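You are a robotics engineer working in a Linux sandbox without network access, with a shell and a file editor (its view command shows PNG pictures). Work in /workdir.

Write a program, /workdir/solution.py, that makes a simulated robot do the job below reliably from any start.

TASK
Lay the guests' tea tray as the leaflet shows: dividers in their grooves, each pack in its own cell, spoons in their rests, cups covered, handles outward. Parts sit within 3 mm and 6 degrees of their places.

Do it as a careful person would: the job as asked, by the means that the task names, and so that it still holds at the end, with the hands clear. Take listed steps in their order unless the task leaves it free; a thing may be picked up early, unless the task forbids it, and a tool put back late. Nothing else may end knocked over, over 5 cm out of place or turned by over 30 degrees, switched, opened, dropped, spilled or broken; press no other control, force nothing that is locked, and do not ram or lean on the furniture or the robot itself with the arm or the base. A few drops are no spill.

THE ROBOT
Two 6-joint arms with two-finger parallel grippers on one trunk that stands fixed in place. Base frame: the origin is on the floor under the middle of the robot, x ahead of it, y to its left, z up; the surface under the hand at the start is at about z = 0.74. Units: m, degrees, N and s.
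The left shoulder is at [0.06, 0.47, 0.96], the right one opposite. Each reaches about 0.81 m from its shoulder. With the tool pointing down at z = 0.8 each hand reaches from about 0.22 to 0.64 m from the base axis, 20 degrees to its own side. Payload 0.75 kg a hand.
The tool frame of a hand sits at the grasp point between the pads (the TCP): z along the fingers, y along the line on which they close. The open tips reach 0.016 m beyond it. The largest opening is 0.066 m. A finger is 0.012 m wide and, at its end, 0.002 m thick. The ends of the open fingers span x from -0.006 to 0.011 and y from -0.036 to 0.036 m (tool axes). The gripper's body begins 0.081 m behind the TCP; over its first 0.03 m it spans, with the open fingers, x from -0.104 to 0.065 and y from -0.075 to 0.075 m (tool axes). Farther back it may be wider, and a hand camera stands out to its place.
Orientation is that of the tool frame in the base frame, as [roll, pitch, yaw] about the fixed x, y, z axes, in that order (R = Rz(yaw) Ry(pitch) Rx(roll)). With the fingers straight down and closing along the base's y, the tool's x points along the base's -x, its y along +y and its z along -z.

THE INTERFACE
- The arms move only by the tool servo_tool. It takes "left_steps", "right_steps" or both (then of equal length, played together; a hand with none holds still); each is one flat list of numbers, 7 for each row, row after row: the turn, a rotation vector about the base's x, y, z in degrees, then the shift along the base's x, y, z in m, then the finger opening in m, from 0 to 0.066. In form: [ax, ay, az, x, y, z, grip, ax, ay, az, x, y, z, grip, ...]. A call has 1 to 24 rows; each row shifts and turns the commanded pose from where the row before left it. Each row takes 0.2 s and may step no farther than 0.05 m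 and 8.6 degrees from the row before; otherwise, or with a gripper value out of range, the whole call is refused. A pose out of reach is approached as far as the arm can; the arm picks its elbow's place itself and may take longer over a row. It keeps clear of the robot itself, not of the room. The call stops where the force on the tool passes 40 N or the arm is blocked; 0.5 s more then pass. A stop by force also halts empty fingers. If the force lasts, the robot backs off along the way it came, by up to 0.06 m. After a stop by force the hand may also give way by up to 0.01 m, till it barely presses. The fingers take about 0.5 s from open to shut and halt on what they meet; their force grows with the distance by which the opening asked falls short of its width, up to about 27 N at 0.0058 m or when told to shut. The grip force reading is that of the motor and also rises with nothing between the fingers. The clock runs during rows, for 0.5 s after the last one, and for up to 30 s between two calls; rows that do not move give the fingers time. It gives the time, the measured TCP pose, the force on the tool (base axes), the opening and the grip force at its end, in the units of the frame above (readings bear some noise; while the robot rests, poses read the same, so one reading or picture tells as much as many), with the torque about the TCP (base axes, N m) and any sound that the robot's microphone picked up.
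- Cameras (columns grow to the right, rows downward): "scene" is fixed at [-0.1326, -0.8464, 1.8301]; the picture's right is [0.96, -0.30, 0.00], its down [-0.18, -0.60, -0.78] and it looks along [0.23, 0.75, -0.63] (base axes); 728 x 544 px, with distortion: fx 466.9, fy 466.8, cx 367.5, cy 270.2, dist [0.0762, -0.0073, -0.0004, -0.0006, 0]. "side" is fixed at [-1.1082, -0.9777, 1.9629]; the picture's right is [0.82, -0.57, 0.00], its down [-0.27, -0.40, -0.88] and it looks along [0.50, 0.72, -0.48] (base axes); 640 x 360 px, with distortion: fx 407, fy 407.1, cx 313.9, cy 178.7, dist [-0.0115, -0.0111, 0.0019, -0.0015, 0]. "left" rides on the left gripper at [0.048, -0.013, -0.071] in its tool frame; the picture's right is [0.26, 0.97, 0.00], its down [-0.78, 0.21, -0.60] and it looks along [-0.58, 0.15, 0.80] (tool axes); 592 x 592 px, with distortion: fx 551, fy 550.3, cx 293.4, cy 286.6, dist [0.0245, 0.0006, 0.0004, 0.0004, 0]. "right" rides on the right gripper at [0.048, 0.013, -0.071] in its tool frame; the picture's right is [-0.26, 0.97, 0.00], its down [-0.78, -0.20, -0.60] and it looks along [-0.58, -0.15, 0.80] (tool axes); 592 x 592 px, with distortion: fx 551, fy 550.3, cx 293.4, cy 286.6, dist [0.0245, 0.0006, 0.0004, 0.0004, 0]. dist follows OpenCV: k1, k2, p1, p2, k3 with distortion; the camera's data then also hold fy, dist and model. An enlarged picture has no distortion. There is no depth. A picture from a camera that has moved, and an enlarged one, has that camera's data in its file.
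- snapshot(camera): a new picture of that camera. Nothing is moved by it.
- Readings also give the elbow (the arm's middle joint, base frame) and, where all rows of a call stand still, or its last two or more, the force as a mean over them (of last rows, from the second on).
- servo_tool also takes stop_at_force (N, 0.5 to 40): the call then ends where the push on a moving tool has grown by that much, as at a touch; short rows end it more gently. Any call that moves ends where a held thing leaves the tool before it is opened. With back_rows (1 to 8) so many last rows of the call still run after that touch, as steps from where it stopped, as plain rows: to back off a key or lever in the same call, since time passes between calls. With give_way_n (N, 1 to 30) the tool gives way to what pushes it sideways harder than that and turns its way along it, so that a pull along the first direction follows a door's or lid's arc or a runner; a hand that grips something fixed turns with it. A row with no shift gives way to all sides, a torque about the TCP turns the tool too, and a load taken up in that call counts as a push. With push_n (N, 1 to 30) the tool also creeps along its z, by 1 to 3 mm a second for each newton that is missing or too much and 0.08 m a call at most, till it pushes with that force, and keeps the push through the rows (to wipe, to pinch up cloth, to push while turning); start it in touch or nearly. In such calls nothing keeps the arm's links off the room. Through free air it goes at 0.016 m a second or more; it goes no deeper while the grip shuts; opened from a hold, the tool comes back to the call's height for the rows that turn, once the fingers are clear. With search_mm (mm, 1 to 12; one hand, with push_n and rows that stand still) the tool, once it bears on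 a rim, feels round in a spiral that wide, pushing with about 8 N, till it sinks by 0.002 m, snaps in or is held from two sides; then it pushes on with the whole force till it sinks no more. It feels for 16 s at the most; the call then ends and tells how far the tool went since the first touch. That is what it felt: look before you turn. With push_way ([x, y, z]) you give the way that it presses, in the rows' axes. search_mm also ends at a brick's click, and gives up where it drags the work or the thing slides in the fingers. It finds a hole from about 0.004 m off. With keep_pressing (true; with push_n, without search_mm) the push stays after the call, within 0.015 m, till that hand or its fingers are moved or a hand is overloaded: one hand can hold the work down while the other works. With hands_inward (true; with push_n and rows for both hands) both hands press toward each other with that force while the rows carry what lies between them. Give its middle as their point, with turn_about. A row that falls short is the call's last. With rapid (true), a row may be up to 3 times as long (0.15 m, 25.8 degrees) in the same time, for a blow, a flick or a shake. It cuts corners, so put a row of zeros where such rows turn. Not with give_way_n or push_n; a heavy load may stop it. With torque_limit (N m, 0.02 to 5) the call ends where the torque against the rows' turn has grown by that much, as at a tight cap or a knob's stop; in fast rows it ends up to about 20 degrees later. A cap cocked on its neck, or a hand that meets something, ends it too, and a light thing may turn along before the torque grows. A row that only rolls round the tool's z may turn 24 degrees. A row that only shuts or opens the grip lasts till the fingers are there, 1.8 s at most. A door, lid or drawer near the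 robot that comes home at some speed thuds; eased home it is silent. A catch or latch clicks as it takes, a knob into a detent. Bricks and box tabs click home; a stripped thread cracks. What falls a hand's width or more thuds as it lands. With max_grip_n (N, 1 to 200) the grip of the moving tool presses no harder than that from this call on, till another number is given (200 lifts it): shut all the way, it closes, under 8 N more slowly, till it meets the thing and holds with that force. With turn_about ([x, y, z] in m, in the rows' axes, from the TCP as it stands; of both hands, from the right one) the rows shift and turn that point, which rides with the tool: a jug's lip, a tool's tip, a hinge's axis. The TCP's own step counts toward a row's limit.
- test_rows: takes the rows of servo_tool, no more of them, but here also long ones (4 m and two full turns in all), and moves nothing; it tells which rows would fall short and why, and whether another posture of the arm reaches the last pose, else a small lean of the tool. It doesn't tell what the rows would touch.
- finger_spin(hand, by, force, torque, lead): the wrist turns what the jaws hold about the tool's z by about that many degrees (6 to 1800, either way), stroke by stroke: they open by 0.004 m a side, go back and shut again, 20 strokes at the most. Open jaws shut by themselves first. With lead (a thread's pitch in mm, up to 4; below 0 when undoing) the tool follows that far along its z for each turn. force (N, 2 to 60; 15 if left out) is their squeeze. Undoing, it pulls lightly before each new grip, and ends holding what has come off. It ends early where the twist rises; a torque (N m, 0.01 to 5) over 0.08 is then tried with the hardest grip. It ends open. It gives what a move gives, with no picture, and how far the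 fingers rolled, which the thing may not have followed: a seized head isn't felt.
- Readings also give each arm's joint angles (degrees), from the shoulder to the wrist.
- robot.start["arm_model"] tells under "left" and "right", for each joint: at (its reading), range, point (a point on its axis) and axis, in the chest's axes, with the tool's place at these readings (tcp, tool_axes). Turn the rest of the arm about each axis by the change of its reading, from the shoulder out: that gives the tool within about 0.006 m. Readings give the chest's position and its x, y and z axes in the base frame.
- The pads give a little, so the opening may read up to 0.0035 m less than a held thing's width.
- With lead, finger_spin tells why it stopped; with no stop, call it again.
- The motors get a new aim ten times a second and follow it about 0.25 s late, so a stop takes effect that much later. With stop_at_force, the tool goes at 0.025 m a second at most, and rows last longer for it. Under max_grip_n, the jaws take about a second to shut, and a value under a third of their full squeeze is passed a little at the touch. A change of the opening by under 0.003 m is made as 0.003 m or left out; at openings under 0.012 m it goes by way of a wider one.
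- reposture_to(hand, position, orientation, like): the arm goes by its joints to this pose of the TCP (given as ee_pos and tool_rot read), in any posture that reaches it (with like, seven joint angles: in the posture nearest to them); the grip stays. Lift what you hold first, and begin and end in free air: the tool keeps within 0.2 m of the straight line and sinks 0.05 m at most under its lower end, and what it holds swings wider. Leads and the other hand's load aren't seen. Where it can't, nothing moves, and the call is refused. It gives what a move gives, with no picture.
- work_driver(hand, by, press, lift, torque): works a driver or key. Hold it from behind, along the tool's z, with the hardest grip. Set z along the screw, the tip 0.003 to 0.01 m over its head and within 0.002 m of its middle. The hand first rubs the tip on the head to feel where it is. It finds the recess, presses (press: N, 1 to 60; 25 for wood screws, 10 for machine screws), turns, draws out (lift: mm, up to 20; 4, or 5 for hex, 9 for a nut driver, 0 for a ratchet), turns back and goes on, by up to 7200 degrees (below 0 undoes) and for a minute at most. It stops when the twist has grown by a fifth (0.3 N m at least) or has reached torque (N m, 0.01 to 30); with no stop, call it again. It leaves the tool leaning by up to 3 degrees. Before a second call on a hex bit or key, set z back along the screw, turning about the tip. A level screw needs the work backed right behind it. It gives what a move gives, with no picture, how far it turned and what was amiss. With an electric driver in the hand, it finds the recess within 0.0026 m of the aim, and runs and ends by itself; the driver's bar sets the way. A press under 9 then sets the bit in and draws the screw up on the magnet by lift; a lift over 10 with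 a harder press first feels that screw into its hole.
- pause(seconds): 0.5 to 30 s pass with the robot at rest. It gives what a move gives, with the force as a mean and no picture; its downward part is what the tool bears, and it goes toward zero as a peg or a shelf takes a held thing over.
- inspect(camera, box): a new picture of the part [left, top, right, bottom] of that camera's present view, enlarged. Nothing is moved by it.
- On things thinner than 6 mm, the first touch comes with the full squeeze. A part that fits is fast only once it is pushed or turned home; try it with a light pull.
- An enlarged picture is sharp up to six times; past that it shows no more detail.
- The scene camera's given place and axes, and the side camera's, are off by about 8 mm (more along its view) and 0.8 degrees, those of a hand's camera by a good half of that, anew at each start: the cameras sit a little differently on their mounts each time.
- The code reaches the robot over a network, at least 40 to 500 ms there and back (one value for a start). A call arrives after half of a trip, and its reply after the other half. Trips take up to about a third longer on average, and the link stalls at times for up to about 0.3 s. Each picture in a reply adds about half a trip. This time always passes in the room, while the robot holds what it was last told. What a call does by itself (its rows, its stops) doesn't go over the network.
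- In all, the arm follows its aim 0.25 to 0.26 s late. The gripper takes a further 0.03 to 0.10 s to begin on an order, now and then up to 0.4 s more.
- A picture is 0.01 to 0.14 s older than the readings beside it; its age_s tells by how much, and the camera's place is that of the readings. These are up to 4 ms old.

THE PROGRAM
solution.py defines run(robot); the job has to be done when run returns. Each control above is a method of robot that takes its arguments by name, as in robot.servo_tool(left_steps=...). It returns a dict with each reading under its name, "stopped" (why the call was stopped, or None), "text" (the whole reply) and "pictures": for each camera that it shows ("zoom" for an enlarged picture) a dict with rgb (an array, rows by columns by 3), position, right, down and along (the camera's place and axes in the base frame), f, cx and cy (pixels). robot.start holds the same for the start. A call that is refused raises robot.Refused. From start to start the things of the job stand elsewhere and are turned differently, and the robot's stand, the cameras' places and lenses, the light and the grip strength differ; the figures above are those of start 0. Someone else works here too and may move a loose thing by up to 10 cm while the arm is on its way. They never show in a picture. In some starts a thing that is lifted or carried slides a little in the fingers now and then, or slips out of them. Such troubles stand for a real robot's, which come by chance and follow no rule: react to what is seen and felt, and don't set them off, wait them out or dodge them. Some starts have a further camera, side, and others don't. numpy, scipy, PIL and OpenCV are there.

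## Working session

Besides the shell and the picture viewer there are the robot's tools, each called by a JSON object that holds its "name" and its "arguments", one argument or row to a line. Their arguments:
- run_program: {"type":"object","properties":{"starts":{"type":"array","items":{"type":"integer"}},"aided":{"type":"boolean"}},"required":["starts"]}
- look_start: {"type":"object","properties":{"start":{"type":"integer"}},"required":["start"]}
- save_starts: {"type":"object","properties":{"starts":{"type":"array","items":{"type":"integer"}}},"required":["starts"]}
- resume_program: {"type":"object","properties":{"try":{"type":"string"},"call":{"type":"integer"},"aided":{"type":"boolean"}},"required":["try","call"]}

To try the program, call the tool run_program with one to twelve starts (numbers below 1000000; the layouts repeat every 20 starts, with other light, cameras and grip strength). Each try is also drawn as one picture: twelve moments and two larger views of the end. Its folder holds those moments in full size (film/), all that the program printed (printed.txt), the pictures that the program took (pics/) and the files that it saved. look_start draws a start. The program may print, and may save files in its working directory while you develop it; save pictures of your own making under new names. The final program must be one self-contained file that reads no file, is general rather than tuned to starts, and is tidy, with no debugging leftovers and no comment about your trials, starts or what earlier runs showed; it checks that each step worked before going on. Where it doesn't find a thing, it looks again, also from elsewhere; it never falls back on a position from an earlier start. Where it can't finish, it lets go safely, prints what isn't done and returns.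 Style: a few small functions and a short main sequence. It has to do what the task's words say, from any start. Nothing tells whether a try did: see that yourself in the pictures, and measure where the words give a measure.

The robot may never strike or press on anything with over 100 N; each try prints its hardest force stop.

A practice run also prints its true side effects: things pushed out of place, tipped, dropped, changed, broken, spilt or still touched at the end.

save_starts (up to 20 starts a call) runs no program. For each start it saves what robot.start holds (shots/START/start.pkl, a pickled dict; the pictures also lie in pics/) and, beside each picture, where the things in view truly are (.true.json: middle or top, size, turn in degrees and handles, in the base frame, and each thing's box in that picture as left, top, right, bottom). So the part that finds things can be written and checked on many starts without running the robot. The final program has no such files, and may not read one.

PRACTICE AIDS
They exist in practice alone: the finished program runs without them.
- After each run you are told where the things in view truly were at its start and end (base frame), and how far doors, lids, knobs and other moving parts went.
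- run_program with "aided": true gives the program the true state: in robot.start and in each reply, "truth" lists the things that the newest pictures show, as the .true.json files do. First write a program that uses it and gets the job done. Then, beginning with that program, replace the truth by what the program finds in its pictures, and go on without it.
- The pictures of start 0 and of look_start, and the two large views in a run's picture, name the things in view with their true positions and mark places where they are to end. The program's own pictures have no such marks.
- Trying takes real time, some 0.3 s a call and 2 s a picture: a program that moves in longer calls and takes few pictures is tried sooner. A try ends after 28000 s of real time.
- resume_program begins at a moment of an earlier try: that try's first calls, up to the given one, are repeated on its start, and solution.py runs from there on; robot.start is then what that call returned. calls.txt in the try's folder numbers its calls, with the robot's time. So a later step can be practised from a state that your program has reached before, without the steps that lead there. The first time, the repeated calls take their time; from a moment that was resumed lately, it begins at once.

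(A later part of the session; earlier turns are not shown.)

```bash
cd /workdir && cat src/d_arm.py src/e_look.py src/g_find.py
```

```text
# ---------------------------------------------------------------- the arms

PLAY = np.array([0.13, 0.8, 0.42, 0.2, 0.2, 0.2])
ERROR_SPREAD = np.r_[2, 2, 2, 2, 2, 4, spread((0.4, 0.4, 0.01), 2), spread(0.3, 0.7)]


def sag(q):
    """How far the motors' aims have to lie from the joint angles q to bear the arm's weight."""
    reach = UPPER * np.sin(np.radians(q[..., 1] + BEND)) + FORE * np.sin(np.radians(q[..., 1] + q[..., 2]))
    return np.multiply.outer(reach, (0, -1.9, 0, 0, 0, 0)) + (0, -0.3, -0.35, 0, 0, 0)


class Trouble(Exception):
    """A step did not work out. What stands round the given poses has to be looked at anew."""

    def __init__(self, text, *poses):
        super().__init__(text)
        self.poses = poses


class Arm:
    """One arm. Its methods take and give true poses; the calibration links them to the motors' readings."""

    def __init__(self, robot, side):
        self.robot, self.side, self.errors = robot, side, np.zeros(18)
        self.take(robot.start)
        self.aim, self.adrift, self.wrist, self.gap = self.read, True, self.angles[3:], OPEN
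        self.bias, self.partner = np.zeros(6), None
        self.lens = View(robot.start["pictures"][side])
        self.mount = self.given_mount = inv(self.read) @ self.lens.read
        self.lens.mask(fingers(66), self.read, 2 * MM)

    def take(self, reply):
        """Keeps a reply's readings; the joint angles and the tool's pose refine each other."""
        read = pose(Rotation.from_euler("xyz", reply[self.side + "_tool_rot"], degrees=True).as_matrix(), reply[self.side + "_ee_pos"])
        q, weight = np.delete(reply[self.side + "_joint angles"], 2), 1 / spread(1, 1)
        back = inv(forward(self.side, q))
        J = np.array([untwist(back @ T) for T in forward(self.side, q + 0.01 * np.eye(6))]) * 100 * weight
        self.angles = q + np.linalg.solve(J @ J.T + np.eye(6), J @ (untwist(back @ read) * weight))
        self.read, self.width = forward(self.side, self.angles), reply[self.side + "_width"]
        self.force = np.array(reply[self.side + "_ft_force"])

    def base(self, errors):
        return shift(*shoulder(self.side)) @ twist(errors[6:12]) @ shift(*-shoulder(self.side))

    def true(self, read, errors=None):
        e = self.errors if errors is None else errors
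        return self.base(e) @ forward(self.side, inverse(self.side, read) + e[:6]) @ twist(e[12:])

    def solve(self, T):
        """Motor angles for true tool poses."""
        return inverse(self.side, inv(self.base(self.errors)) @ T @ inv(twist(self.errors[12:]))) - self.errors[:6]

    @property
    def tool(self):
        return self.true(self.read)

    def look(self, closely_at=None):
        """A view by the hand's camera, enlarged if points are given."""
        if closely_at is None:
            view = View(self.robot.snapshot(camera=self.side)["pictures"][self.side])
        else:
            pixels = self.lens.project(moved(inv(self.tool), closely_at))
            half = np.clip(np.ptp(pixels, axis=0).max() / 2, 50, 200)
            middle = np.clip((pixels.min(0) + pixels.max(0)) / 2, half, len(self.lens.rgb) - half)
            box = np.int32([middle - half, middle + half]).ravel().tolist()
            view = View(self.robot.inspect(camera=self.side, box=box)["pictures"]["zoom"])
        view.arm, view.tool_read = self, view.read @ inv(self.given_mount)
        view.pose = self.camera(view)
        view.mask(fingers(round(self.width / MM)), view.pose @ inv(self.mount), 1 * MM)
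        keep("view", self.side, view.pose, self.width, self.tool)  #D
        return view

    def camera(self, view, errors=None):
        return self.true(view.tool_read, errors) @ self.mount

    def jump(self, T):
        """Goes by the joints to an absolute pose, which also fixes the pose that later rows start from."""
        q = self.solve(T) + sag(self.solve(T))
        T = forward(self.side, q)
        rot, position = Rotation.from_matrix(T[:3, :3]).as_euler("xyz", degrees=True).round(1), T[:3, 3].round(4)
        with contextlib.suppress(self.robot.Refused):
            self.take(self.robot.reposture_to(hand=self.side, position=position.tolist(), orientation=rot.tolist(), like=np.insert(q, 2, 0).tolist()))
            self.aim = pose(Rotation.from_euler("xyz", rot, degrees=True).as_matrix(), position)
            self.adrift, self.wrist, self.bias = False, q[3:], np.zeros(6)

    def row(self, T):
        """The row that takes the commanded pose toward T, rounded so that the wrist keeps its place; and whether it arrives."""
        spin = np.degrees(untwist(T @ inv(self.aim))[:3])
        share = min(1, 8.45 / (norm(spin) + 1e-9), 0.0495 / (norm((T - self.aim)[:3, 3]) + 1e-9))
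        spin = (share * spin).round(1)
        R = Rotation.from_rotvec(spin, degrees=True).as_matrix() @ self.aim[:3, :3]
        step = (share * (T - self.aim)[:3, 3] + (share == 1) * HAND * (R[:, 2] - T[:3, 2])).round(4)
        self.aim = pose(R, self.aim[:3, 3] + step)
        return [float(v) for v in (*spin, *step, self.gap)], share == 1

    def send(self, poses, **options):
        """Plays commanded poses, one a row."""
        while poses:
            rows = []
            while poses and len(rows) < 24 * 7:
                row, arrives = self.row(poses[0])
                rows, poses = rows + row, poses[int(arrives):]
            reply = self.robot.servo_tool(**{self.side + "_steps": rows}, **options)
            self.take(reply)
            self.partner.take(reply)
            if reply["stopped"]:
                self.aim, self.adrift, self.partner.adrift = self.read, True, True
                raise Trouble(reply["stopped"], self.tool)
            if "out of reach" in reply["text"]:
                note("SHORT", [line for line in reply["text"].splitlines() if "out of reach" in line])  #D
                self.aim, self.adrift = forward(self.side, self.angles + sag(self.angles)), True

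    def follow(self, legs, pace=1.0, touching=False):
        """Goes along legs of motor angles, taking up each joint's play. In free air it also learns from its lag."""
        poses, way = [], [self.angles]
        for waypoints in legs:
            way = np.vstack([way[-1], waypoints])
            steps = np.diff(way, axis=0)
            leads = self.lead(way[1:], np.sign(steps) * (abs(steps) > 0.05), touching)
            aims = np.minimum(way + np.vstack([leads[0], leads]), np.add(JOINT_HIGH, (5, 0.9, 5, 5, 4, 5)))
            poses, self.wrist = poses + eased(self.side, aims, pace), aims[-1, 3:]
        self.send(poses)
        if not touching:
            self.learn((0.3, 0.8, 0.6, 0.2, 0.2, 0.2) * (abs(steps[-1]) > PLAY) * np.clip(way[-1] - self.angles, -1.5, 1.5))

    def lead(self, q, directions, touching):
        """How far the aims have to run ahead of the joints. Seeking touch, the shoulder must not fall short."""
        bias = np.maximum(self.bias, np.where(np.arange(6) == 1, 0.1, -np.inf)) if touching else self.bias
        return sag(q) + bias + PLAY * directions

    def learn(self, change):
        self.bias = np.clip(self.bias + change, -0.7, 0.5)

    def move(self, T, pace=0.5, touching=False):
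        self.follow([self.solve(T)], pace, touching)

    def steps_to(self, point, target):
        """The turns of waist, shoulder and elbow that take a point of the tool to a target, and the way each makes up."""
        here, *near = moved(self.true(forward(self.side, self.angles + 0.01 * np.eye(4, 6, -1))), point[None])[:, 0]
        J = 100 * (np.array(near) - here)
        steps = np.linalg.solve(J.T, target - here)
        return steps, steps * [norm(J[0]), norm(J[1]), norm(np.cross(J[2], unit(J[1])))]

    def nudge(self, steps, touching=False):
        """Turns waist, shoulder and elbow a little. The wrist, which moves in jerks, keeps its aim."""
        steps = np.clip(steps, -1.5, 1.5)
        goal = self.angles[:3] + steps
        lead = self.lead(self.angles, np.r_[np.where(steps != 0, np.sign(steps), (0, 0.6, 0)), 0, 0, 0], touching)[:3]
        self.send([forward(self.side, np.r_[goal + lead, self.wrist])])
        if not touching:
            self.learn(np.r_[0.35 * (steps != 0) * np.clip(goal - self.angles[:3], -0.4, 0.4), 0, 0, 0])

    def trim(self, point, target, tolerance, height=0.0, tries=10):
        """Lines a point of the tool up with a target, so that the shoulder alone would lower it there from a height."""
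        for _ in range(tries):
            steps, ways = self.steps_to(point, target)
            steps[1], ways[1] = steps[1] * (1 - height / ways[1]), (ways[1] - height) * tolerance / (1.4 * MM)
            if (abs(ways) < tolerance).all():
                break
            self.nudge(steps * (abs(ways) > 0.7 * tolerance))
        note("   trim", _, ways * 1e3, self.bias[:3])  #D

    def dip(self, point, target, depth, more=0.0):
        """Lowers a point of the tool with the shoulder alone, to a depth beyond a target and some degrees more."""
        steps, ways = self.steps_to(point, target)
        self.nudge(np.array([0, steps[1] * (1 + depth / ways[1]) + more, 0]), touching=True)

    def set_gap(self, gap, **options):
        self.gap = gap
        self.send([self.aim], **options)


def eased(side, way, pace):
    """Row poses along a line of joint angles, slow at both ends."""
    way = interp1d(np.linspace(0, 1, len(way)), way, axis=0)
    T = forward(side, way(np.linspace(0, 1, 70)))
    spin = Rotation.from_matrix(T[1:, :3, :3] @ T[:-1, :3, :3].swapaxes(1, 2)).magnitude()
    length = np.r_[0, np.maximum(norm(np.diff(T[:, :3, 3], axis=0)) / 0.048, np.degrees(spin) / 8.2).cumsum()] / pace
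    count = int(length[-1]) + 2 - (length[-1] < 0.4)
    speeds = np.minimum(1, np.minimum(np.arange(count) + 0.5, count - np.arange(count) - 0.5))
    return list(forward(side, way(np.interp(np.r_[0, speeds.cumsum()] / speeds.sum() * length[-1], length, np.linspace(0, 1, 70)))))

# ---------------------------------------------------------------- choosing where to look from

def grid(xs, ys, step, z=0.0):
    x, y = np.meshgrid(np.arange(*xs, step), np.arange(*ys, step), indexing="ij")
    return np.stack([x, y, np.full_like(x, z)], -1)


@functools.cache
def outlooks(side):
    """Tool poses high above everything on the table, in all manner of directions."""
    u = np.random.default_rng(0).uniform((-40, 0.2, 0.94, -45, -25, -180), (80, 0.58, 1.16, 30, 25, 180), (3200, 6)).T
    T = (shift(*shoulder(side)[:2]) @ turn("z", SIGN[side] * u[0]) @ shift(u[1], 0, u[2])
         @ turn("x", u[4]) @ turn("y", 180 - u[3]) @ turn("z", u[5]))
    hand, q = moved(T, PALM.corners), inverse(side, T)
    safe = (hand[..., 2].min(1) > 0.94) & (hand[..., 0].max(1) < 0.66) & (T[:, 0, 3] > 0.2)
    return T[safe & (slack(q) > 8) & (abs(q[:, 3]) < 60) & (q[:, 4] > 30)]


def best_outlook(arm, points, earlier, near):
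    """The tool pose that adds most to what the earlier views show of the points."""
    T = outlooks(arm.side)
    cameras, lens = T @ arm.mount, arm.lens
    rays = cameras[:, None, :3, 3] - points
    worth = lens.shows(lens.project(moved(lens.pose @ inv(cameras), points))) * unit(rays)[..., 2] * np.minimum(1, near / norm(rays))
    for view in earlier:
        apart = norm(unit(rays) - unit(view.pose[:3, 3] - points))
        worth = worth * np.where(view.shows(view.project(points)), np.clip(apart, 0.15, 0.55), 1)
    effort = abs(arm.solve(T) - arm.angles).max(1)
    return T[(worth.sum(1) / (1 + effort / 400)).argmax()]


def spine(side, q):
    """Points along the forearm and the hand."""
    elbow, wrist, tool = (T[..., :3, 3] for T in links(side, q))
    return np.concatenate([np.linspace(elbow, wrist, 5, axis=-2), np.linspace(wrist, tool, 4, axis=-2)], -2)


def best_vantage(arm, things, others, earlier):
    """The tool pose, well clear of the other arm, that best shows some things round a spot from a new side."""
    spot, view = things[0][1][:3, 3], copy.copy(arm.lens)
    T = outlooks(arm.side)
    T = T[view.shows(view.project(moved(inv(T), spot + 0.05 * np.r_[np.eye(3), -np.eye(3)]))).all(1)]
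    ways = spine(arm.side, np.linspace(arm.angles, arm.solve(T), 7)[1:])
    gaps = norm(ways[..., None, :] - spine(arm.partner.side, arm.partner.angles)).min((0, 2, 3))
    T, worth = T[gaps > min(0.24, gaps.max() - MM)][:250], []
    for view.pose in T @ arm.mount:
        ray = view.pose[:3, 3] - spot
        samples = [(norm(moved(at, view.outline(shape, at, others + things[:k] + things[k + 1:])[0]) - spot) < 0.08).sum()
                   for k, (shape, at, _) in enumerate(things)]
        novelty = np.prod([min(norm(unit(ray) - unit(other.pose[:3, 3] - spot)), 0.9) ** 2 for other in earlier])
        worth.append(np.sqrt(np.prod(samples) / max(norm(ray), 0.4)) * novelty)
    return T[np.argmax(worth / (1 + abs(arm.solve(T) - arm.angles).max(1) / 400))]



# ---------------------------------------------------------------- finding the parts

class Kind:
    """What parts of one kind share.

    rests: the ways it can lie. twins: its symmetry. squeeze: the grip's force. rim: how far it goes into its place.
    holds: grips as width, frames whose y is the closing line, the point pinched (millimetres) and a cost.
    """

    def __init__(self, shape, rests, twins, squeeze, rim, holds):
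        self.shape, self.twins, self.squeeze, self.rim, self.holds = shape, np.array(twins), squeeze, rim * MM, holds
        low, high = shape.corners.min(0), shape.corners.max(0)
        self.middle, self.thin = np.array([0, 0, high[2] / 2]), min(high - low) < 6 * MM
        self.rests = np.array(rests) @ shift(*-self.middle)
        self.rests[:, 2, 3] -= moved(self.rests, shape.corners)[..., 2].min(1)
        cloud = np.random.default_rng(0).uniform(low, high, (1500, 3))
        self.inside = cloud[shape.depth(cloud) > 0][:120]


UPRIGHT, HALF_TURNS, ANY_TURN = np.eye(4), turn("z", [0, 180]), turn("z", range(0, 360, 15))
ALONG, ACROSS = turn("z", [0]), turn("z", [90])
DIVIDERS = Kind(DIVIDER, turn("y", [90]), [*HALF_TURNS, *HALF_TURNS @ shift(z=48 * MM) @ turn("y", 180)], 27, 30,
                [(56.5, ALONG, (0, 0, 41), 0), (56.5, ALONG, (0, 0, 44), 0.5), (3.7, ACROSS, (0, 0, 41), 3)])
PACKS = Kind(PACK, [UPRIGHT, turn("y", 90), turn("x", 90)], HALF_TURNS, 20, 48,
             [(48, ALONG, (0, 0, 50), 0), (48, ALONG, (0, 0, 58), 0.3), (48, ALONG, (0, 0, 33), 0.5),
              (32, ACROSS, (0, 0, 52), 1), (32, ACROSS, (0, 0, 60), 1.3)])
BOTTLES = Kind(BOTTLE, turn("y", [0, 90]), ANY_TURN, 27, 10, [(52.2, ALONG, (0, 0, 85), 0), (30, ALONG, (0, 0, 135), 2)])
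MILKS = Kind(MILK, turn("y", [0, 80, 180]), ANY_TURN, 14, 10, [(34.5, ALONG, (0, 0, 19), 0), (34.5, ALONG, (0, 0, 23), 0.4)])
SPOONS = Kind(SPOON, turn("y", [0, 180, 90, 270]), [UPRIGHT], 27, 6,
              [*[(9, ACROSS @ HALF_TURNS, (0, y, 3), cost) for y, cost in ((0, 0), (-10, 0.2), (-22, 0.8))],
               (3, turn("x", [90, 270]), (0, 0, 1.5), 3)])
CUPS = Kind(CUP, turn("x", [0, 90, 180]), [UPRIGHT], 27, 10, [(60, ANY_TURN, (0, 0, 52), 0)])
COVERS = Kind(COVER, turn("y", [0, 140]), ANY_TURN, 27, 6, [(16, ALONG, (0, 0, 22), 0), (16, ALONG, (0, 0, 25), 0.5)])

Step = collections.namedtuple("Step", "names kind colours side places")


def places(*rows):
    return [shift(x * MM, y * MM, z * MM) @ turn("z", yaw) for x, y, z, yaw in rows]


STEPS = [  # the leaflet's steps; places in the tray's frame
    Step(["divider"] * 3, DIVIDERS, ["wood"] * 3, "left", places(*[(x, 76, 20, 0) for x in (-114, -76, -38)])),
    Step(["green tea", "breakfast tea", "coffee", "sugar"], PACKS, ["green", "red", "purple", "yellow"], "left",
         places(*[(x, 76, 20, 0) for x in (-133, -95, -57, -19)])),
    Step(["bottle"], BOTTLES, ["blue and white"], "right", places((110, 68, 10, 0))),
    Step(["milk"] * 2, MILKS, ["blue and white"] * 2, "left", places((0, -18, 10, 0), (0, -78, 10, 0))),
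    Step(["spoon"] * 2, SPOONS, ["white"] * 2, "right", places((-50, -45.5, 32, 0), (50, -45.5, 32, 0))),
    Step(["cup"] * 2, CUPS, ["white"] * 2, "right", places((-108, -40, 10, 180), (108, -40, 10, 0))),
    Step(["cover"] * 2, COVERS, ["teal"] * 2, "right", places((-108, -40, 70, 0), (108, -40, 70, 0)))]


def likely_spots(kind, colour, views, points, others):
    """Where a patch of the colour and of about the part's size stands out, the clearest first."""
    spots, size = [], np.sqrt(kind.inside[:, :2].var(0).mean()) / 0.005
    for rest in kind.rests[:2]:
        height, capped = moved(rest, kind.inside)[:, 2].max(), colour == "blue and white" and rest[2, 2] == 1
        share = np.float32(votes(views, "blue" if capped else colour, points + (0, 0, height * (1 if capped else 0.6))))
        contrast = cv2.GaussianBlur(share, (0, 0), 0.7 * size) - cv2.GaussianBlur(share, (0, 0), 2 * size)
        peaks = (contrast == cv2.dilate(contrast, np.ones((7, 7)))) & (contrast > 0.04)
        spots += zip(contrast[peaks] * (1 + capped), points[peaks])
    kept = []
    for _, spot in sorted(spots, key=lambda s: -s[0]):
        taken = any(shape.depth(moved(inv(T), spot + np.outer((0.01, 0.025), (0, 0, 1)))).max() > -4 * MM for shape, T, _ in others)
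        if not taken and all(norm(spot - other) > 0.012 for other in kept):
            kept.append(spot)
    return kept


def likely_outlines(kind, views, points):
    """Poses in which a thin part's outline meets most of the edges that nothing known accounts for."""
    guesses = []
    for rest in kind.rests:
        share = np.float32(votes(views, "strange", points + (0, 0, moved(rest, kind.inside)[:, 2].max())))
        for T in turn("z", range(0, 360, 4)) @ rest:
            template = np.zeros((65, 65), np.float32)
            cv2.polylines(template, [cv2.convexHull(np.int32(moved(T, hull)[:, 1::-1] / (2 * MM) + 32.5)) for hull in kind.shape.hulls], True, 1)
            match = cv2.filter2D(share, -1, template / (template.sum() + 20), borderType=cv2.BORDER_CONSTANT)
            guesses.append((match.max(), shift(*points.reshape(-1, 3)[match.argmax()]) @ T))
    return distinct(kind, [T for _, T in sorted(guesses, key=lambda guess: -guess[0])[:60]])


def apart(kind, A, B):
    """How far the shape moves from one pose to another, its symmetry aside."""
    return norm(moved(A @ kind.twins, kind.inside[:30]) - moved(B, kind.inside[:30])).mean(-1).min()


def distinct(kind, poses):
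    kept = []
    for T in poses:
        if all(apart(kind, T, other) > 3 * MM for other in kept):
            kept.append(T)
    return kept


def best_views(views, point, count):
    """Near views of a point, from directions well apart."""
    views, chosen = [v for v in views if v.shows(v.project(point + 0.015 * np.r_[np.eye(3), -np.eye(3)])).all()], []
    while views and len(chosen) < count:
        rays = np.array([view.pose[:3, 3] - point for view in chosen + views])
        gaps = norm(unit(rays[len(chosen):, None]) - unit(rays[:len(chosen)])).min(1, initial=1)
        chosen.append(views.pop(np.argmax((0.15 + gaps) / norm(rays[len(chosen):]))))
    return chosen


def turned_to_handle(T, views, others):
    def likeness(T):
        edges = fit(CUP_HANDLE, T, views, (1.5,), spread((0.1, 0.1, 3), 0.1), [*others, (CUP, T, -2 * MM)])[1]
        return edges + 0.5 * votes(views, "white", moved(T, CUP_HANDLE.corners[::6])).mean()
    return max(T @ turn("z", range(0, 360, 8)), key=likeness)


def turned_to_label(T, views, others):
    """A pack bears its lettering on the upper half of its narrow faces."""
    def lettering(T):
        total = 0.0
        for view, s in itertools.product(views, (-1, 1)):
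            face = T @ shift(y=s * 24 * MM) @ turn("x", 90)
            points, eye = moved(face, grid((-0.012, 0.0121), (0.037, 0.0591), 0.001)), view.pose[:3, 3]
            hidden = any(shape.hides(moved(inv(at), points[::6, ::6].reshape(-1, 3)), moved(inv(at), eye[None])[0], 0).any() for shape, at, _ in others)
            if unit(eye - face[:3, 3]) @ T[:3, 1] * s > 0.15 and view.shows(view.project(points)).all() and not hidden:
                patch = cv2.remap(view.rgb, np.float32(view.project(points)), None, cv2.INTER_LINEAR).mean(2)
                total += (patch - cv2.blur(patch, (7, 1))).std() / (patch.mean() + 10)
        return total
    return max(T, T @ shift(z=66 * MM) @ turn("x", 180), key=lettering)


def likeness(kind, colour, views, T, edges):
    return edges * np.sqrt(votes(views, colour, moved(T, kind.inside)).mean())


def identify(kind, colour, all_views, spot, others):
    """The part's best pose near a spot on the ground, with a score from its edges and its colour."""
    views = best_views(all_views, spot + kind.middle / 2, 5)
    if len(views) < 2:
        return 0.0, None
    stencils = [view.stencil(colour) for view in views]
    poses = distinct(kind, (shift(*spot) @ turn("z", range(0, 360, 30))[:, None] @ kind.rests).reshape(-1, 4, 4))
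    plain = fit(kind.shape, poses[0], views, (8, 6, 4), spread(4, 6), others)[0]
    for pictures, reaches, keep in ((stencils, (10, 7, 4), 10), (stencils, (4, 2), 6), (views, (4, 2, 1, 1), 1)):
        fits = sorted((fit(kind.shape, T, pictures, reaches, spread(6, 6), others) for T in poses), key=lambda f: -f[1])
        poses = distinct(kind, [f[0] for f in fits])[:keep] + [plain]
    views, T = best_views(all_views, spot + kind.middle / 2, 9), poses[0]
    if kind is CUPS:
        T = turned_to_handle(T, views, others)
    if kind is PACKS:
        T = turned_to_label(T, views, others)
    T, score, _ = fit(kind.shape, T, views, (2, 1, 1), spread(4, 3), others)
    return likeness(kind, colour, views, T, score), T
```

```bash
cd /workdir && cat src/h_plan.py src/i_world.py; cat dev/debug.py
```

```text
# ---------------------------------------------------------------- grips, obstacles and plans

PINCH, TIP_CORNERS = np.array([4.5, 0, 8]) * MM, np.array([(-0.3, 0, 17), (9.5, 0, 17)]) * MM
BACK, SPARE, CARRY_COST = 0.07, 11, 4.0
MARGINS, BEYOND_EDGE = (1, 3, 6, 10, 16), 0.002
SPOON_ROLLS = np.array([0, -12, 12, -24, 24, -48, 48])  # a spoon let go aslant drops flat

Grips = collections.namedtuple("Grips", "tool width cost press")
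Carry = collections.namedtuple("Carry", "cost arm start grip width press end settle")


def skin(hulls, step):
    """Points spread over the surfaces of convex pieces."""
    points = []
    for hull in hulls:
        planes = ConvexHull(hull).equations
        axes = [np.linspace(a, b, int((b - a) / step) + 2) for a, b in zip(hull.min(0), hull.max(0))]
        p = np.stack(np.meshgrid(*axes), -1).reshape(-1, 3)
        p = p[abs((p @ planes[:, :3].T + planes[:, 3]).max(1)) < 0.7 * step]
        for _ in range(3):
            beyond = p @ planes[:, :3].T + planes[:, 3]
            p = p - planes[beyond.argmax(1), :3] * beyond.max(1)[:, None]
        points.append(p)
    return np.vstack(points)


@functools.cache
def hand(gap):
    """Points on the hand with its fingers this many millimetres apart."""
    hulls = fingers(gap).hulls
    return np.vstack([skin(hulls[::2], 6 * MM), skin(hulls[1::2], 14 * MM), skin(PALM.hulls, 22 * MM)])


def opening(width):
    return min(66, round(width + SPARE))


@functools.cache
def grips(kind):
    """Tool poses in the part's frame at which the hand clears the part.

    A thin part that lies flat is taken with the very tips, which are then pressed down on the ground.
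    """
    rows = []
    for (width, frames, point, cost), lean in itertools.product(kind.holds, range(-176, 184, 8)):
        for G in shift(*np.multiply(point, MM)) @ frames @ turn("y", 180 + lean) @ shift(*-PINCH):
            points = hand(opening(width))
            if (kind.shape.depth(moved(G, points)) < np.where(points[:, 2] > -0.04, -1 * MM, -5 * MM)).all():
                rows.append((G, width, cost, 0))
                for rest in kind.rests if kind.thin else ():
                    lack = 1.5 * MM - moved(rest @ G, TIP_CORNERS)[:, 2].min()
                    if lack > 0 and tilt(rest @ G) > 130:
                        rows.append((shift(*lack * rest[2, :3]) @ G, width, cost + 1, 3 * MM))
    return Grips(*map(np.array, zip(*rows)))


def cells(points):
    return np.clip((points[..., :2] - np.array(AREA)[:, 0]) / MM, 0, np.ptp(AREA, axis=1) / MM - 2).round().astype(np.int32)


def paint(heights, things):
    for hull in sorted((moved(T, hull) for shape, T in things for hull in shape.hulls), key=lambda h: h[:, 2].max()):
        cv2.fillConvexPoly(heights, cv2.convexHull(cells(hull)[:, ::-1]), hull[:, 2].max())
    return heights


def disc(radius):
    return cv2.getStructuringElement(cv2.MORPH_ELLIPSE, (2 * radius + 1,) * 2)


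def bare_ground(views, things):
    """Heights without the job's things: whatever else is not seen to be table counts as an obstacle."""
    points = grid(*AREA, 4 * MM, TABLE)
    size = np.round(np.ptp(AREA, axis=1)[::-1] / MM).astype(int)
    unknown = cv2.resize(np.float32(votes(views, "table", points)), size) < 0.2
    known = cv2.dilate(paint(np.zeros(unknown.shape, np.float32), things), disc(12)) > 0
    x = AREA[0][0] + np.arange(size[1])[:, None] * MM
    other = cv2.morphologyEx(np.uint8(unknown & ~known), cv2.MORPH_OPEN, disc(9))
    front = percentile_filter((x * other * (x < 0.33)).max(0), 65, 400)
    return np.float32(TABLE + np.where(x <= front, BEYOND_EDGE, other * np.interp(x, (0.7, 0.8), (0.022, 0.12))))


class Terrain:
    """The heights of all that stands on the table, and the same grown by each margin."""

    def __init__(self, ground, things, shunned=()):
        self.heights, self.shunned = paint(ground.copy(), things), shunned
        self.grown = np.array([cv2.dilate(self.heights, disc(m)) + np.float32(m * MM) for m in MARGINS])

    def lack(self, points, level):
        """How far a set of points would have to rise to keep a margin from everything."""
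        at = cells(points)
        return (self.grown[level, at[..., 0], at[..., 1]] - points[..., 2]).max(-1)

    def supports(self, area, step):
        """A grid of points on whatever a thing would come to lie on."""
        points = grid(*area, step)
        at = cells(points)
        points[..., 2] = percentile_filter(self.heights[at[..., 0], at[..., 1]], 65, round(0.025 / step))
        return points

    def crowding(self, tools, points):
        """The cost of the hand's nearness to other things (its tips may come nearest) and to poses that have failed."""
        level, cost = np.digitize(-points[:, 2], (0.0, 0.05)), np.zeros(len(tools))
        for first in range(0, len(tools), 200):
            body = moved(tools[first:first + 200], points)
            passed = sum(self.lack(body, level + k) < 0 for k in range(3))
            cost[first:first + 200] = np.array([np.inf, 1.2, 0.3, 0])[passed]
        return cost + sum(3 * np.exp(-((tools - T) ** 2 @ (3, 3, 3, 1000)).sum(1)) for T in self.shunned)

    def level_spots(self, tray, radius, spacing):
        """Places where a part of this radius (millimetres) can stand for a while, densest between the arms."""
        heights = self.heights[::3, ::3].copy()
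        for x, y, r in RECESSES:
            cv2.circle(heights, cells(moved(tray, np.array([[x, y, 0]]) * MM))[0, ::-1] // 3, r // 3 + 1, 0, -1)
        low, high = cv2.erode(heights, disc(radius // 3)), cv2.dilate(heights, disc(radius // 3 + 2))
        level = (high - low < MM) & (abs(high[..., None] - (TABLE, BOARD, TABLE + 0.02)) < 0.5 * MM).any(-1)
        points = np.c_[np.argwhere(level) * 3 * MM + np.array(AREA)[:, 0], high[level]]
        points = points[(points[:, 0] > 0.26) & (points[:, 0] < 0.58) & (abs(points[:, 1]) < 0.5)]
        spots = []
        while len(points):
            spots.append(points[norm(points[:, :2] - (0.3, 0)).argmin()])
            points = points[norm(points - spots[-1]) > spacing * (1 + 6 * abs(spots[-1][1]))]
        return shift(*np.reshape(spots, (-1, 3)).T)


def body_gap(tools):
    """The hand's distance from the beam on which the arms stand."""
    return norm(np.maximum(moved(tools, PALM.corners)[..., ::2] - (0.14, 0.8), 0)).min(-1)


def reach_cost(arm, tools):
    """The cost of the arm's posture at each tool pose: infinite where it cannot work there."""
    lean = 180 - tilt(tools)
    near = (lean < 62) & (norm(tools[..., :3, 3] - HAND * tools[..., :3, 2] - shoulder(arm.side)) < UPPER + FORE + 0.02)
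    T, cost = tools[near], np.full(lean.shape, np.inf, np.float32)
    q = arm.solve(T)
    room = np.min([slack(q), slack(arm.solve(T @ shift(z=-BACK))), slack(arm.solve(shift(z=0.05) @ T)) + 4], 0)
    posture = 8 / (np.maximum(room, 0) + 2) + (q[:, 3] / 90) ** 2 + 0.4 * (q[:, 5] / 120) ** 2
    cost[near] = np.where((room > 1) & (body_gap(T) > 0.062), (lean[near] / 35) ** 2 + posture, np.inf)
    return cost


def possible_stops(kind, start, vacant, tray, terrain):
    """Poses in which a part can be put down on its way: vacant places of its kind, and level ground."""
    stops = [T @ turn("z", yaw) for T in vacant for yaw in (range(0, 360, 30) if kind is CUPS else [0])]
    stops = [T for T in stops if kind is not CUPS or terrain.lack(moved(T, CUP_HANDLE.corners), 1) < 0]
    for rest in kind.rests[:1 if kind in (SPOONS, COVERS) or tilt(start) < 45 else 2 + (kind is PACKS)]:
        yaws = range(0, 360 // len(kind.twins) if rest[2, 2] == 1 else 360, 30)
        radius = int(np.percentile(norm(moved(rest, kind.inside)[:, :2]), 75) / MM)
        spots = terrain.level_spots(tray, min(radius, 24), 0.02 if len(yaws) == 1 else 0.035)
        poses = (spots[:, None] @ turn("z", yaws) @ rest).reshape(-1, 4, 4)
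        stops += list(poses[terrain.lack(moved(poses, skin(kind.shape.hulls, 8 * MM)), 1) < 4.5 * MM])
    return stops


def cheapest_way(picks, puts):
    """The cheapest chain of carries from pose 0 to pose 1, as its cost and rows of arm, grip, from and to."""
    to_go = np.where(np.arange(picks.shape[1]) == 1, 0, np.inf).astype(np.float32)
    for _ in range(4):
        onward = puts + to_go[:, None]
        totals = (picks + onward.min(1, keepdims=True)).swapaxes(0, 1)
        to_go = totals.min((1, 2)) + CARRY_COST
        to_go[1] = 0
    way, here = [], 0
    while here != 1 and len(way) < 4:
        a, g = np.unravel_index(totals[here].argmin(), totals[here].shape)
        way.append((a, g, here, onward[a, :, g].argmin()))
        here = way[-1][-1]
    return to_go[0] - CARRY_COST, way


def plan_carry(arms, kind, start, goal, stops, terrain):
    """The first carry on the cheapest way to the goal, which may lead over stops to change grip or hand."""
    grip, rolls = grips(kind), SPOON_ROLLS if kind is SPOONS else np.zeros(1)
    aslant = shift(z=abs(rolls) * MM / 12) @ turn("y", rolls)
    poses = np.array([start, goal, *stops])[:, None, None] @ aslant[:, None] @ kind.twins
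    costs = np.array([[reach_cost(arm, T[:, :, None] @ grip.tool) for T in poses] for arm in arms])
    costs += grip.cost + (rolls[:, None, None] / 18) ** 2
    picks, puts, checked = costs[:, :, 0].min(2), costs.min((2, 3)), set()
    brink = np.r_[0, 0, np.interp(poses[2:, 0, 0, 0, 3], (0.27, 0.33), (3, 0))].astype(np.float32)
    while True:
        cost, way = cheapest_way(picks, puts + brink[:, None])
        fresh = {(a, s) for a, _, *ends in way for s in ends} - checked
        if np.isinf(cost) or not fresh:
            break
        for a, s in fresh:
            for width in set(grip.width):
                usable = np.isfinite(costs[a, s]) & (grip.width == width)
                costs[a, s][usable] += terrain.crowding((poses[s, :, :, None] @ grip.tool)[usable], hand(opening(width)))
            picks[a, s], puts[a, s] = costs[a, s, 0].min(0), costs[a, s].min((0, 1))
        checked |= fresh
    a, g, _, s = way[0]
    roll, twin = divmod(costs[a, s, :, :, g].argmin(), len(kind.twins))
    return Carry(cost, arms[a], poses[0, 0, costs[a, 0, 0, :, g].argmin()], grip.tool[g], grip.width[g], grip.press[g],
                 poses[s, roll, twin], inv(aslant[roll]))


def route(arm, goal, terrain, body):
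    """Legs to a tool pose: up, across as low as is safe, and down. It swerves from tall things and the table's edge."""
    k, ways = np.arange(24), []
    elbow, wrist, read = links(arm.side, np.linspace(arm.angles, arm.solve(goal), len(k)))
    straight, forearm = arm.true(read), np.linspace(elbow[:, :3, 3], wrist[:, :3, 3], 16, axis=1) - (0, 0, 0.04)
    points = np.hstack([moved(straight, body), forearm])
    for swerve in (0, -0.15, 0.15, -0.3, 0.3, -0.45, 0.45):
        aside = np.outer(swerve * np.sin(np.pi * k / k[-1]), np.cross((0, 0, 1), (goal - arm.tool)[:3, 3]))
        lack = terrain.lack(points + aside[:, None], -1) + 4 * MM
        aside[:, 2] = (lack - 0.012 * (abs(k - k[:, None]) - 1).clip(0)).max(1).clip(0)
        tools = shift(*aside.T) @ straight
        q = np.unwrap(np.vstack([arm.angles, arm.solve(tools)]), period=360, axis=0)[1:]
        risks = tools[:, 2, 3] + 2 * (0.32 - tools[:, 0, 3]).clip(0) + 20 * (0.06 - body_gap(tools)).clip(0) + 0.1 * (2 - slack(q)).clip(0)
        ways.append((risks.mean() + 0.03 * abs(swerve), aside[[0, -1], 2], np.clip(q, JOINT_LOW, JOINT_HIGH)))
    _, (up, down), across = min(ways, key=lambda way: way[0])
    rise = [*arm.solve(shift(z=np.linspace(0, up, 4)[1:-1]) @ arm.tool).clip(JOINT_LOW, JOINT_HIGH), across[0]]
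    fall = arm.solve(shift(z=np.linspace(down, 0, 4)[1:]) @ goal)
    return [rise][:int(up > 0)] + [across[1:]] + [fall][:int(down > 0)]


def tray_costs(arms, trays):
    """How awkward the whole job is for each pose of the tray, if each step's parts come from its usual side."""
    total = np.zeros(len(trays))
    for step in STEPS:
        tools = np.array(step.places)[:, None, None] @ step.kind.twins[:, None] @ grips(step.kind).tool[grips(step.kind).cost < 2]
        steep = 180 - tilt(tools[0]) < (58 if step.kind is DIVIDERS else 45 if len(step.kind.twins) < 5 else 30)
        cost = {arm.side: np.array([reach_cost(arm, T @ tools[:, steep]).min(1) for T in trays]) for arm in arms}
        own = cost.pop(step.side)
        over = cost.popitem()[1] + CARRY_COST + (own.min(1, keepdims=True) if step.kind.thin else 2)
        total += np.minimum(np.minimum(own, over), 40).sum(1)
    return total


def better_tray_pose(arms, tray, terrain):
    """Where to draw the tray so that the arms reach its places; it stays if little is gained."""
    outline, trays, prices = skin(TRAY.hulls[:1], 10 * MM) * (1, 1, 0), [tray], [0]
    for dx, dy in itertools.product(np.arange(0, -0.24, -0.015), np.arange(-0.12, 0.121, 0.015)):
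        way, length = shift(*np.linspace((0, 0), (dx, dy), 10)[2:].T) @ tray, np.hypot(dx, dy)
        at = cells(moved(way, outline))
        free = (terrain.grown[1, at[..., 0], at[..., 1]] < TABLE + 0.006).all()
        overhang = (terrain.heights[at[-1, :, 0], at[-1, :, 1]] > TABLE + MM).mean()
        if length > 0.03 and free and overhang < 0.1:
            trays.append(way[-1])
            prices.append(3 + 2 * (length > 0.048) + 15 * length + 100 * overhang)
    return trays[np.argmin(tray_costs(arms, trays) + prices)]


# ---------------------------------------------------------------- what is known of the table

GOOD, SURE = 0.36, 0.45
SEARCH_AREA = (0.24, 0.72), (-0.52, 0.66)
SEARCH_POINTS = list(itertools.product((0.37, 0.58), (-0.39, -0.17, 0.06, 0.29, 0.52)))


def stands_on(slab, at, T):
    return (abs((inv(at) @ T)[:2, 3]) < slab.corners[:, :2].max(0)).all()


class Part:
    """A part with its pose (None while it is held or lost) and the place in the tray that it has been given."""

    def __init__(self, name, step, colour):
        self.name, self.kind, self.colour = name, step.kind, colour
        self.pose = self.place = None
        self.last_seen, self.given_up = np.array([0.5, -SIGN[step.side] * 0.35]), False

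    def lose(self):
        self.last_seen, self.pose, self.place = self.pose[:2, 3], None, None


class Job:
    """The arms, where the tray, the boards and the parts are, and which places are in doubt."""

    def __init__(self, robot):
        self.arms = [Arm(robot, side) for side in SIGN]
        self.arms[0].partner, self.arms[1].partner = self.arms[::-1]
        self.parts = [Part(name, step, colour) for step in STEPS for name, colour in zip(step.names, step.colours)]
        self.fixtures, self.doubts, self.shunned, self.patience = [], [], [], 25
        self.ground, self.drawn_to = np.full(np.round(np.ptp(AREA, axis=1) / MM).astype(int), np.float32(TABLE)), np.eye(4)

    @property
    def tray(self):
        return self.fixtures[0][1]

    def standing(self, but=None):
        return [(part.kind.shape, part.pose) for part in self.parts if part is not but and part.pose is not None]

    def terrain(self, but=None):
        return Terrain(self.ground, self.fixtures + self.standing(but), self.shunned)

    def around(self, point, but=None):
        """The things that may hide something at a point."""
        return [(shape, T, -0.4 * MM) for shape, T in self.fixtures + self.standing(but) if norm(T[:2, 3] - point[:2]) < shape.radius + 0.1]

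    def move_fixture(self, k, T):
        """Notes a new pose of the tray or a board, and of what stands on it."""
        shape, old = self.fixtures[k]
        T = shift(*T[:2, 3], TABLE) @ turn("z", heading(T))
        for part in self.parts:
            if part.pose is not None and stands_on(shape, old, part.pose):
                part.pose = T @ inv(old) @ part.pose
        self.fixtures[k] = shape, T


def home(arm):
    return shift(0.25, -SIGN[arm.side] * 0.45, 1.08) @ turn("y", 180)


def park(arm, terrain):
    if arm.adrift or norm((arm.tool - home(arm))[:3, 3]) > 0.04:
        arm.follow(route(arm, home(arm), terrain, hand(66)))
        arm.jump(home(arm))


def travel(job, arm, goal, load=()):
    """Takes the tool to a pose over everything, after the other hand has made room."""
    terrain = job.terrain()
    park(arm.partner, terrain)
    body = np.vstack([hand(round(arm.width / MM)), load]) if len(load) else hand(66)
    arm.follow(route(arm, goal, terrain, body), 0.7 if len(load) else 1)
    if arm.adrift:
        arm.jump(goal)


def look_round(arm, earlier):
    """Views of the arm's side of the table from directions that the earlier ones lack."""
    points, views = grid((0.27, 0.74), (-0.12, 0.64) if arm.side == "left" else (-0.5, 0.25), 0.05, TABLE + 0.04), []
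    for _ in range(9):
        arm.move(best_outlook(arm, points.reshape(-1, 3), earlier + views, 0.38), 1)
        views.append(arm.look())
    arm.move(home(arm), 1)
    return views


def survey(job):
    """Looks over the whole table with both hands until they are calibrated on what they see."""
    views = []
    for arm in job.arms:
        arm.jump(home(arm))
    for _ in range(3):
        for arm in job.arms:
            views += look_round(arm, [view for view in views if view.arm is arm])
            calibrate_camera(arm, [view for view in views if view.arm is arm])
        align_views(job.arms, views)
        job.fixtures = find_fixtures(views)
        for reaches, freedom in STAGES:
            job.fixtures, misfit = bundle(job.arms, views, job.fixtures, reaches, freedom)
        note("calibrated", misfit, job.tray[:2, 3], heading(job.tray))  #D
        if misfit < 1.35:
            break
    return views


def candidates(job, part, views, area):
    """Scored poses of a part: in its stands or by its outline if it is thin, else by its colour."""
    kind, known = part.kind, [(shape, T, 0) for shape, T in job.standing()]
    if not kind.thin:
        for spot in likely_spots(kind, part.colour, views, job.terrain().supports(area, 0.005), known)[:12]:
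            yield identify(kind, part.colour, views, spot, known)
        return
    stands = (job.fixtures[1][1] @ shift(np.array([-75, 0, 75]) * MM, 0, 8 * MM) if kind is DIVIDERS
              else job.fixtures[2][1] @ shift(np.array([-90, -35]) * MM, -76 * MM, 20 * MM))
    for T in [*stands, *(job.tray @ place for step in STEPS if step.kind is kind for place in step.places)]:
        if all(norm(T[:3, 3] - other[:3, 3]) > 0.012 for _, other, _ in known):
            T, score, _ = fit(kind.shape, T, best_views(views, T[:3, 3], 8), (6, 4, 2, 1, 1), spread(2, 3), job.around(T[:3, 3]))
            yield score * (score > SURE), T
    if area is not SEARCH_AREA:
        for view in views:
            view.mark_strange(job.fixtures, job.standing())
        guesses = likely_outlines(kind, views, job.terrain().supports(area, 0.002))[:14]
        fits = [fit(kind.shape, T, views, (8, 5, 3, 2, 1, 1), spread(8, 4), job.around(T[:3, 3])) for T in guesses]
        yield from sorted(((score, T) for T, score, _ in fits if score > 0.55), key=lambda found: -found[0])


def locate_lost(job, views, area, enough):
    for part in sorted(job.parts, key=lambda part: part.kind is MILKS):
        for score, T in candidates(job, part, views, area) if part.pose is None else ():
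            if score > enough and all(shape.depth(moved(inv(other) @ T, part.kind.inside)).max() < 3 * MM for shape, other in job.standing()):
                part.pose = T
                note(" located", part.name, score, T[:3, 3] * 1e3, tilt(T))  #D
                break


def look_over(job, area, count=4):
    """New views of an area, by the hand on whose side it lies."""
    arm, views = job.arms[int(np.mean(area[1]) < 0.04)], []
    arm.gap, points = OPEN, grid(*area, 0.03, TABLE + 0.03).reshape(-1, 3)
    for _ in range(count):
        travel(job, arm, best_outlook(arm, points, views, 0.28))
        views.append(arm.look())
    return views


def refind_fixture(job, k, views):
    """Fits the tray or a board to views of it, wherever near its last place it now stands."""
    (shape, old), others = job.fixtures[k], [(shape, T, 1.5 * MM) for shape, T in job.standing()]
    rough = find_slab(views, shape, old[1, 3] + np.array([-0.12, 0.12]), heading(old) + np.arange(-30, 31, 2), job.fixtures[:k] + job.fixtures[k + 1:])
    fits = [fit(shape, T, views, (12, 8, 5, 3, 2, 1, 1), spread((0.01, 0.01, 4), (10, 10, 0.05)), others) for T in (old, rough)]
    T, score, _ = max(fits, key=lambda f: f[1])
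    note(" fixture", k, [round(f[1], 2) for f in fits], dp(old, T))  #D
    if score > 0.3:
        job.move_fixture(k, T)


def review(job, point):
    """Looks over the surroundings of a point anew and brings up to date whatever stands there."""
    note("REVIEW", np.array(point))  #D
    area = np.array([np.clip(point[k] + np.array([-0.15, 0.15]), *SEARCH_AREA[k]) for k in (0, 1)])
    views, (low, high) = look_over(job, area), area.T
    for k, (shape, T) in enumerate(job.fixtures):
        if (abs(T[:2, 3] - (low + high) / 2) < (high - low) / 2 + 0.06).all():
            refind_fixture(job, k, views)
    for part in job.parts:
        if part.pose is not None and ((low < part.pose[:2, 3]) & (part.pose[:2, 3] < high)).all():
            confirm(job, part, views)
    locate_lost(job, views, area, GOOD)
    keep("job", state(job))  #D


def confirm(job, part, views, rise=2):
    """Fits a part anew. If it should be in plain sight and is not there, it counts as lost."""
    shape, others = part.kind.shape, job.around(part.pose[:3, 3], part)
    reaches = (10, 6, 3, 2, 1.5) if len(views) == 1 else (5, 3, 2, 1, 1)
    T, score, _ = fit(shape, part.pose, views, reaches, spread(1, np.where(abs(part.pose[2, :3]) > 0.9, rise, 2)), others)
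    samples = sum(len(view.outline(shape, T, others)[0]) for view in views)
    note("  confirm", part.name, score, samples, dp(part.pose, T))  #D
    if score > 0.3:
        part.pose = T
    elif samples > 30:
        part.lose()
    return score > 0.3


def recover(job):
    """Looks anew at each doubtful place, then farther and farther round for whatever is lost."""
    while job.doubts:
        point = job.doubts[0]
        job.doubts = [other for other in job.doubts if norm(other - point) > 0.06]
        review(job, point)
    for part in job.parts:
        for point in sorted(SEARCH_POINTS, key=lambda point: norm(point - part.last_seen)):
            if part.pose is None and not part.given_up:
                review(job, point)
        part.given_up = part.pose is None


def take_stock(job):
    """Finds everything on the table, and marks what else stands there as an obstacle."""
    views = survey(job)
    locate_lost(job, views, SEARCH_AREA, SURE)
    job.ground = bare_ground(views, job.fixtures + job.standing())
    recover(job)
    job.ground = bare_ground(views, job.fixtures + job.standing())
    keep("job", state(job))  #D


import pickle as _pk, time as _tm, traceback as _tb
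np.set_printoptions(precision=3, suppress=True, linewidth=200)
class Recorder:
    def __init__(s, robot):
        s.r, s.Refused, s.start, s.f, s.n, s.truth = robot, robot.Refused, robot.start, open('log.pkl', 'wb'), 0, robot.start.get('truth')
        s.keep('start', {}, robot.start)
    def keep(s, name, k, r):
        d = {a: b for a, b in r.items() if a != 'pictures'}
        d['pictures'] = {c: {a: b for a, b in p.items() if a != 'rgb'} for c, p in r.get('pictures', {}).items()}
        s.last = d; s.time = d.get('time_s', s.__dict__.get('time', 0)); s.truth = d.get('truth', s.truth)
        _pk.dump((name, k, d), s.f); s.f.flush()
    def __getattr__(s, name):
        def call(**k):
            s.n += 1
            if s.time > CAP and k.get('camera') != 'scene': raise TimeoutError('cap')
            try: r = getattr(s.r, name)(**k)
            except s.Refused as e:
                _pk.dump((name, k, {'refused': str(e)}), s.f); raise
            s.keep(name, k, r); return r
        return call
_run = run
def run(robot):
    global REC
    REC = robot if 'replay' in dir(type(robot)) else Recorder(robot)
    try: _run(REC)
    except Exception: note('CRASH', _tb.format_exc()); print('CRASH', _tb.format_exc().splitlines()[-1])
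    try: REC.snapshot(camera='scene')
    except Exception: pass
    import resource; print('cpu %.0f s, %d MB' % (_tm.process_time(), resource.getrusage(0).ru_maxrss / 1024))

def state(job):
    return dict(fixtures=[T for _, T in job.fixtures], parts=[(p.name, p.pose, p.place) for p in job.parts], arms=[(a.errors, a.mount, getattr(a, 'cast', None), a.angles) for a in job.arms], ground=None if getattr(job, 'kept', 0) is job.ground else (setattr(job, 'kept', job.ground) or job.ground))
def note(*a):
    if a[0].startswith('   ') and not VERBOSE: return
    print('%4.0f' % REC.time, '#%d' % REC.n, *[('%.2f' % x if isinstance(x, (float, np.floating)) else np.round(x, 2) if isinstance(x, np.ndarray) else x) for x in a], file=NOTES, flush=True)
def dp(A, B):
    x = untwist(inv(A) @ B); return 'mm[%.1f %.1f %.1f] deg[%.1f %.1f %.1f]' % (*x[3:] * 1e3, *np.degrees(x[:3]))
def keep(name, *a):
    _pk.dump(('keep', name, a), REC.f); REC.f.flush()
VERBOSE = True
CAP = 2400
NOTES = open('notes.txt', 'w')
```

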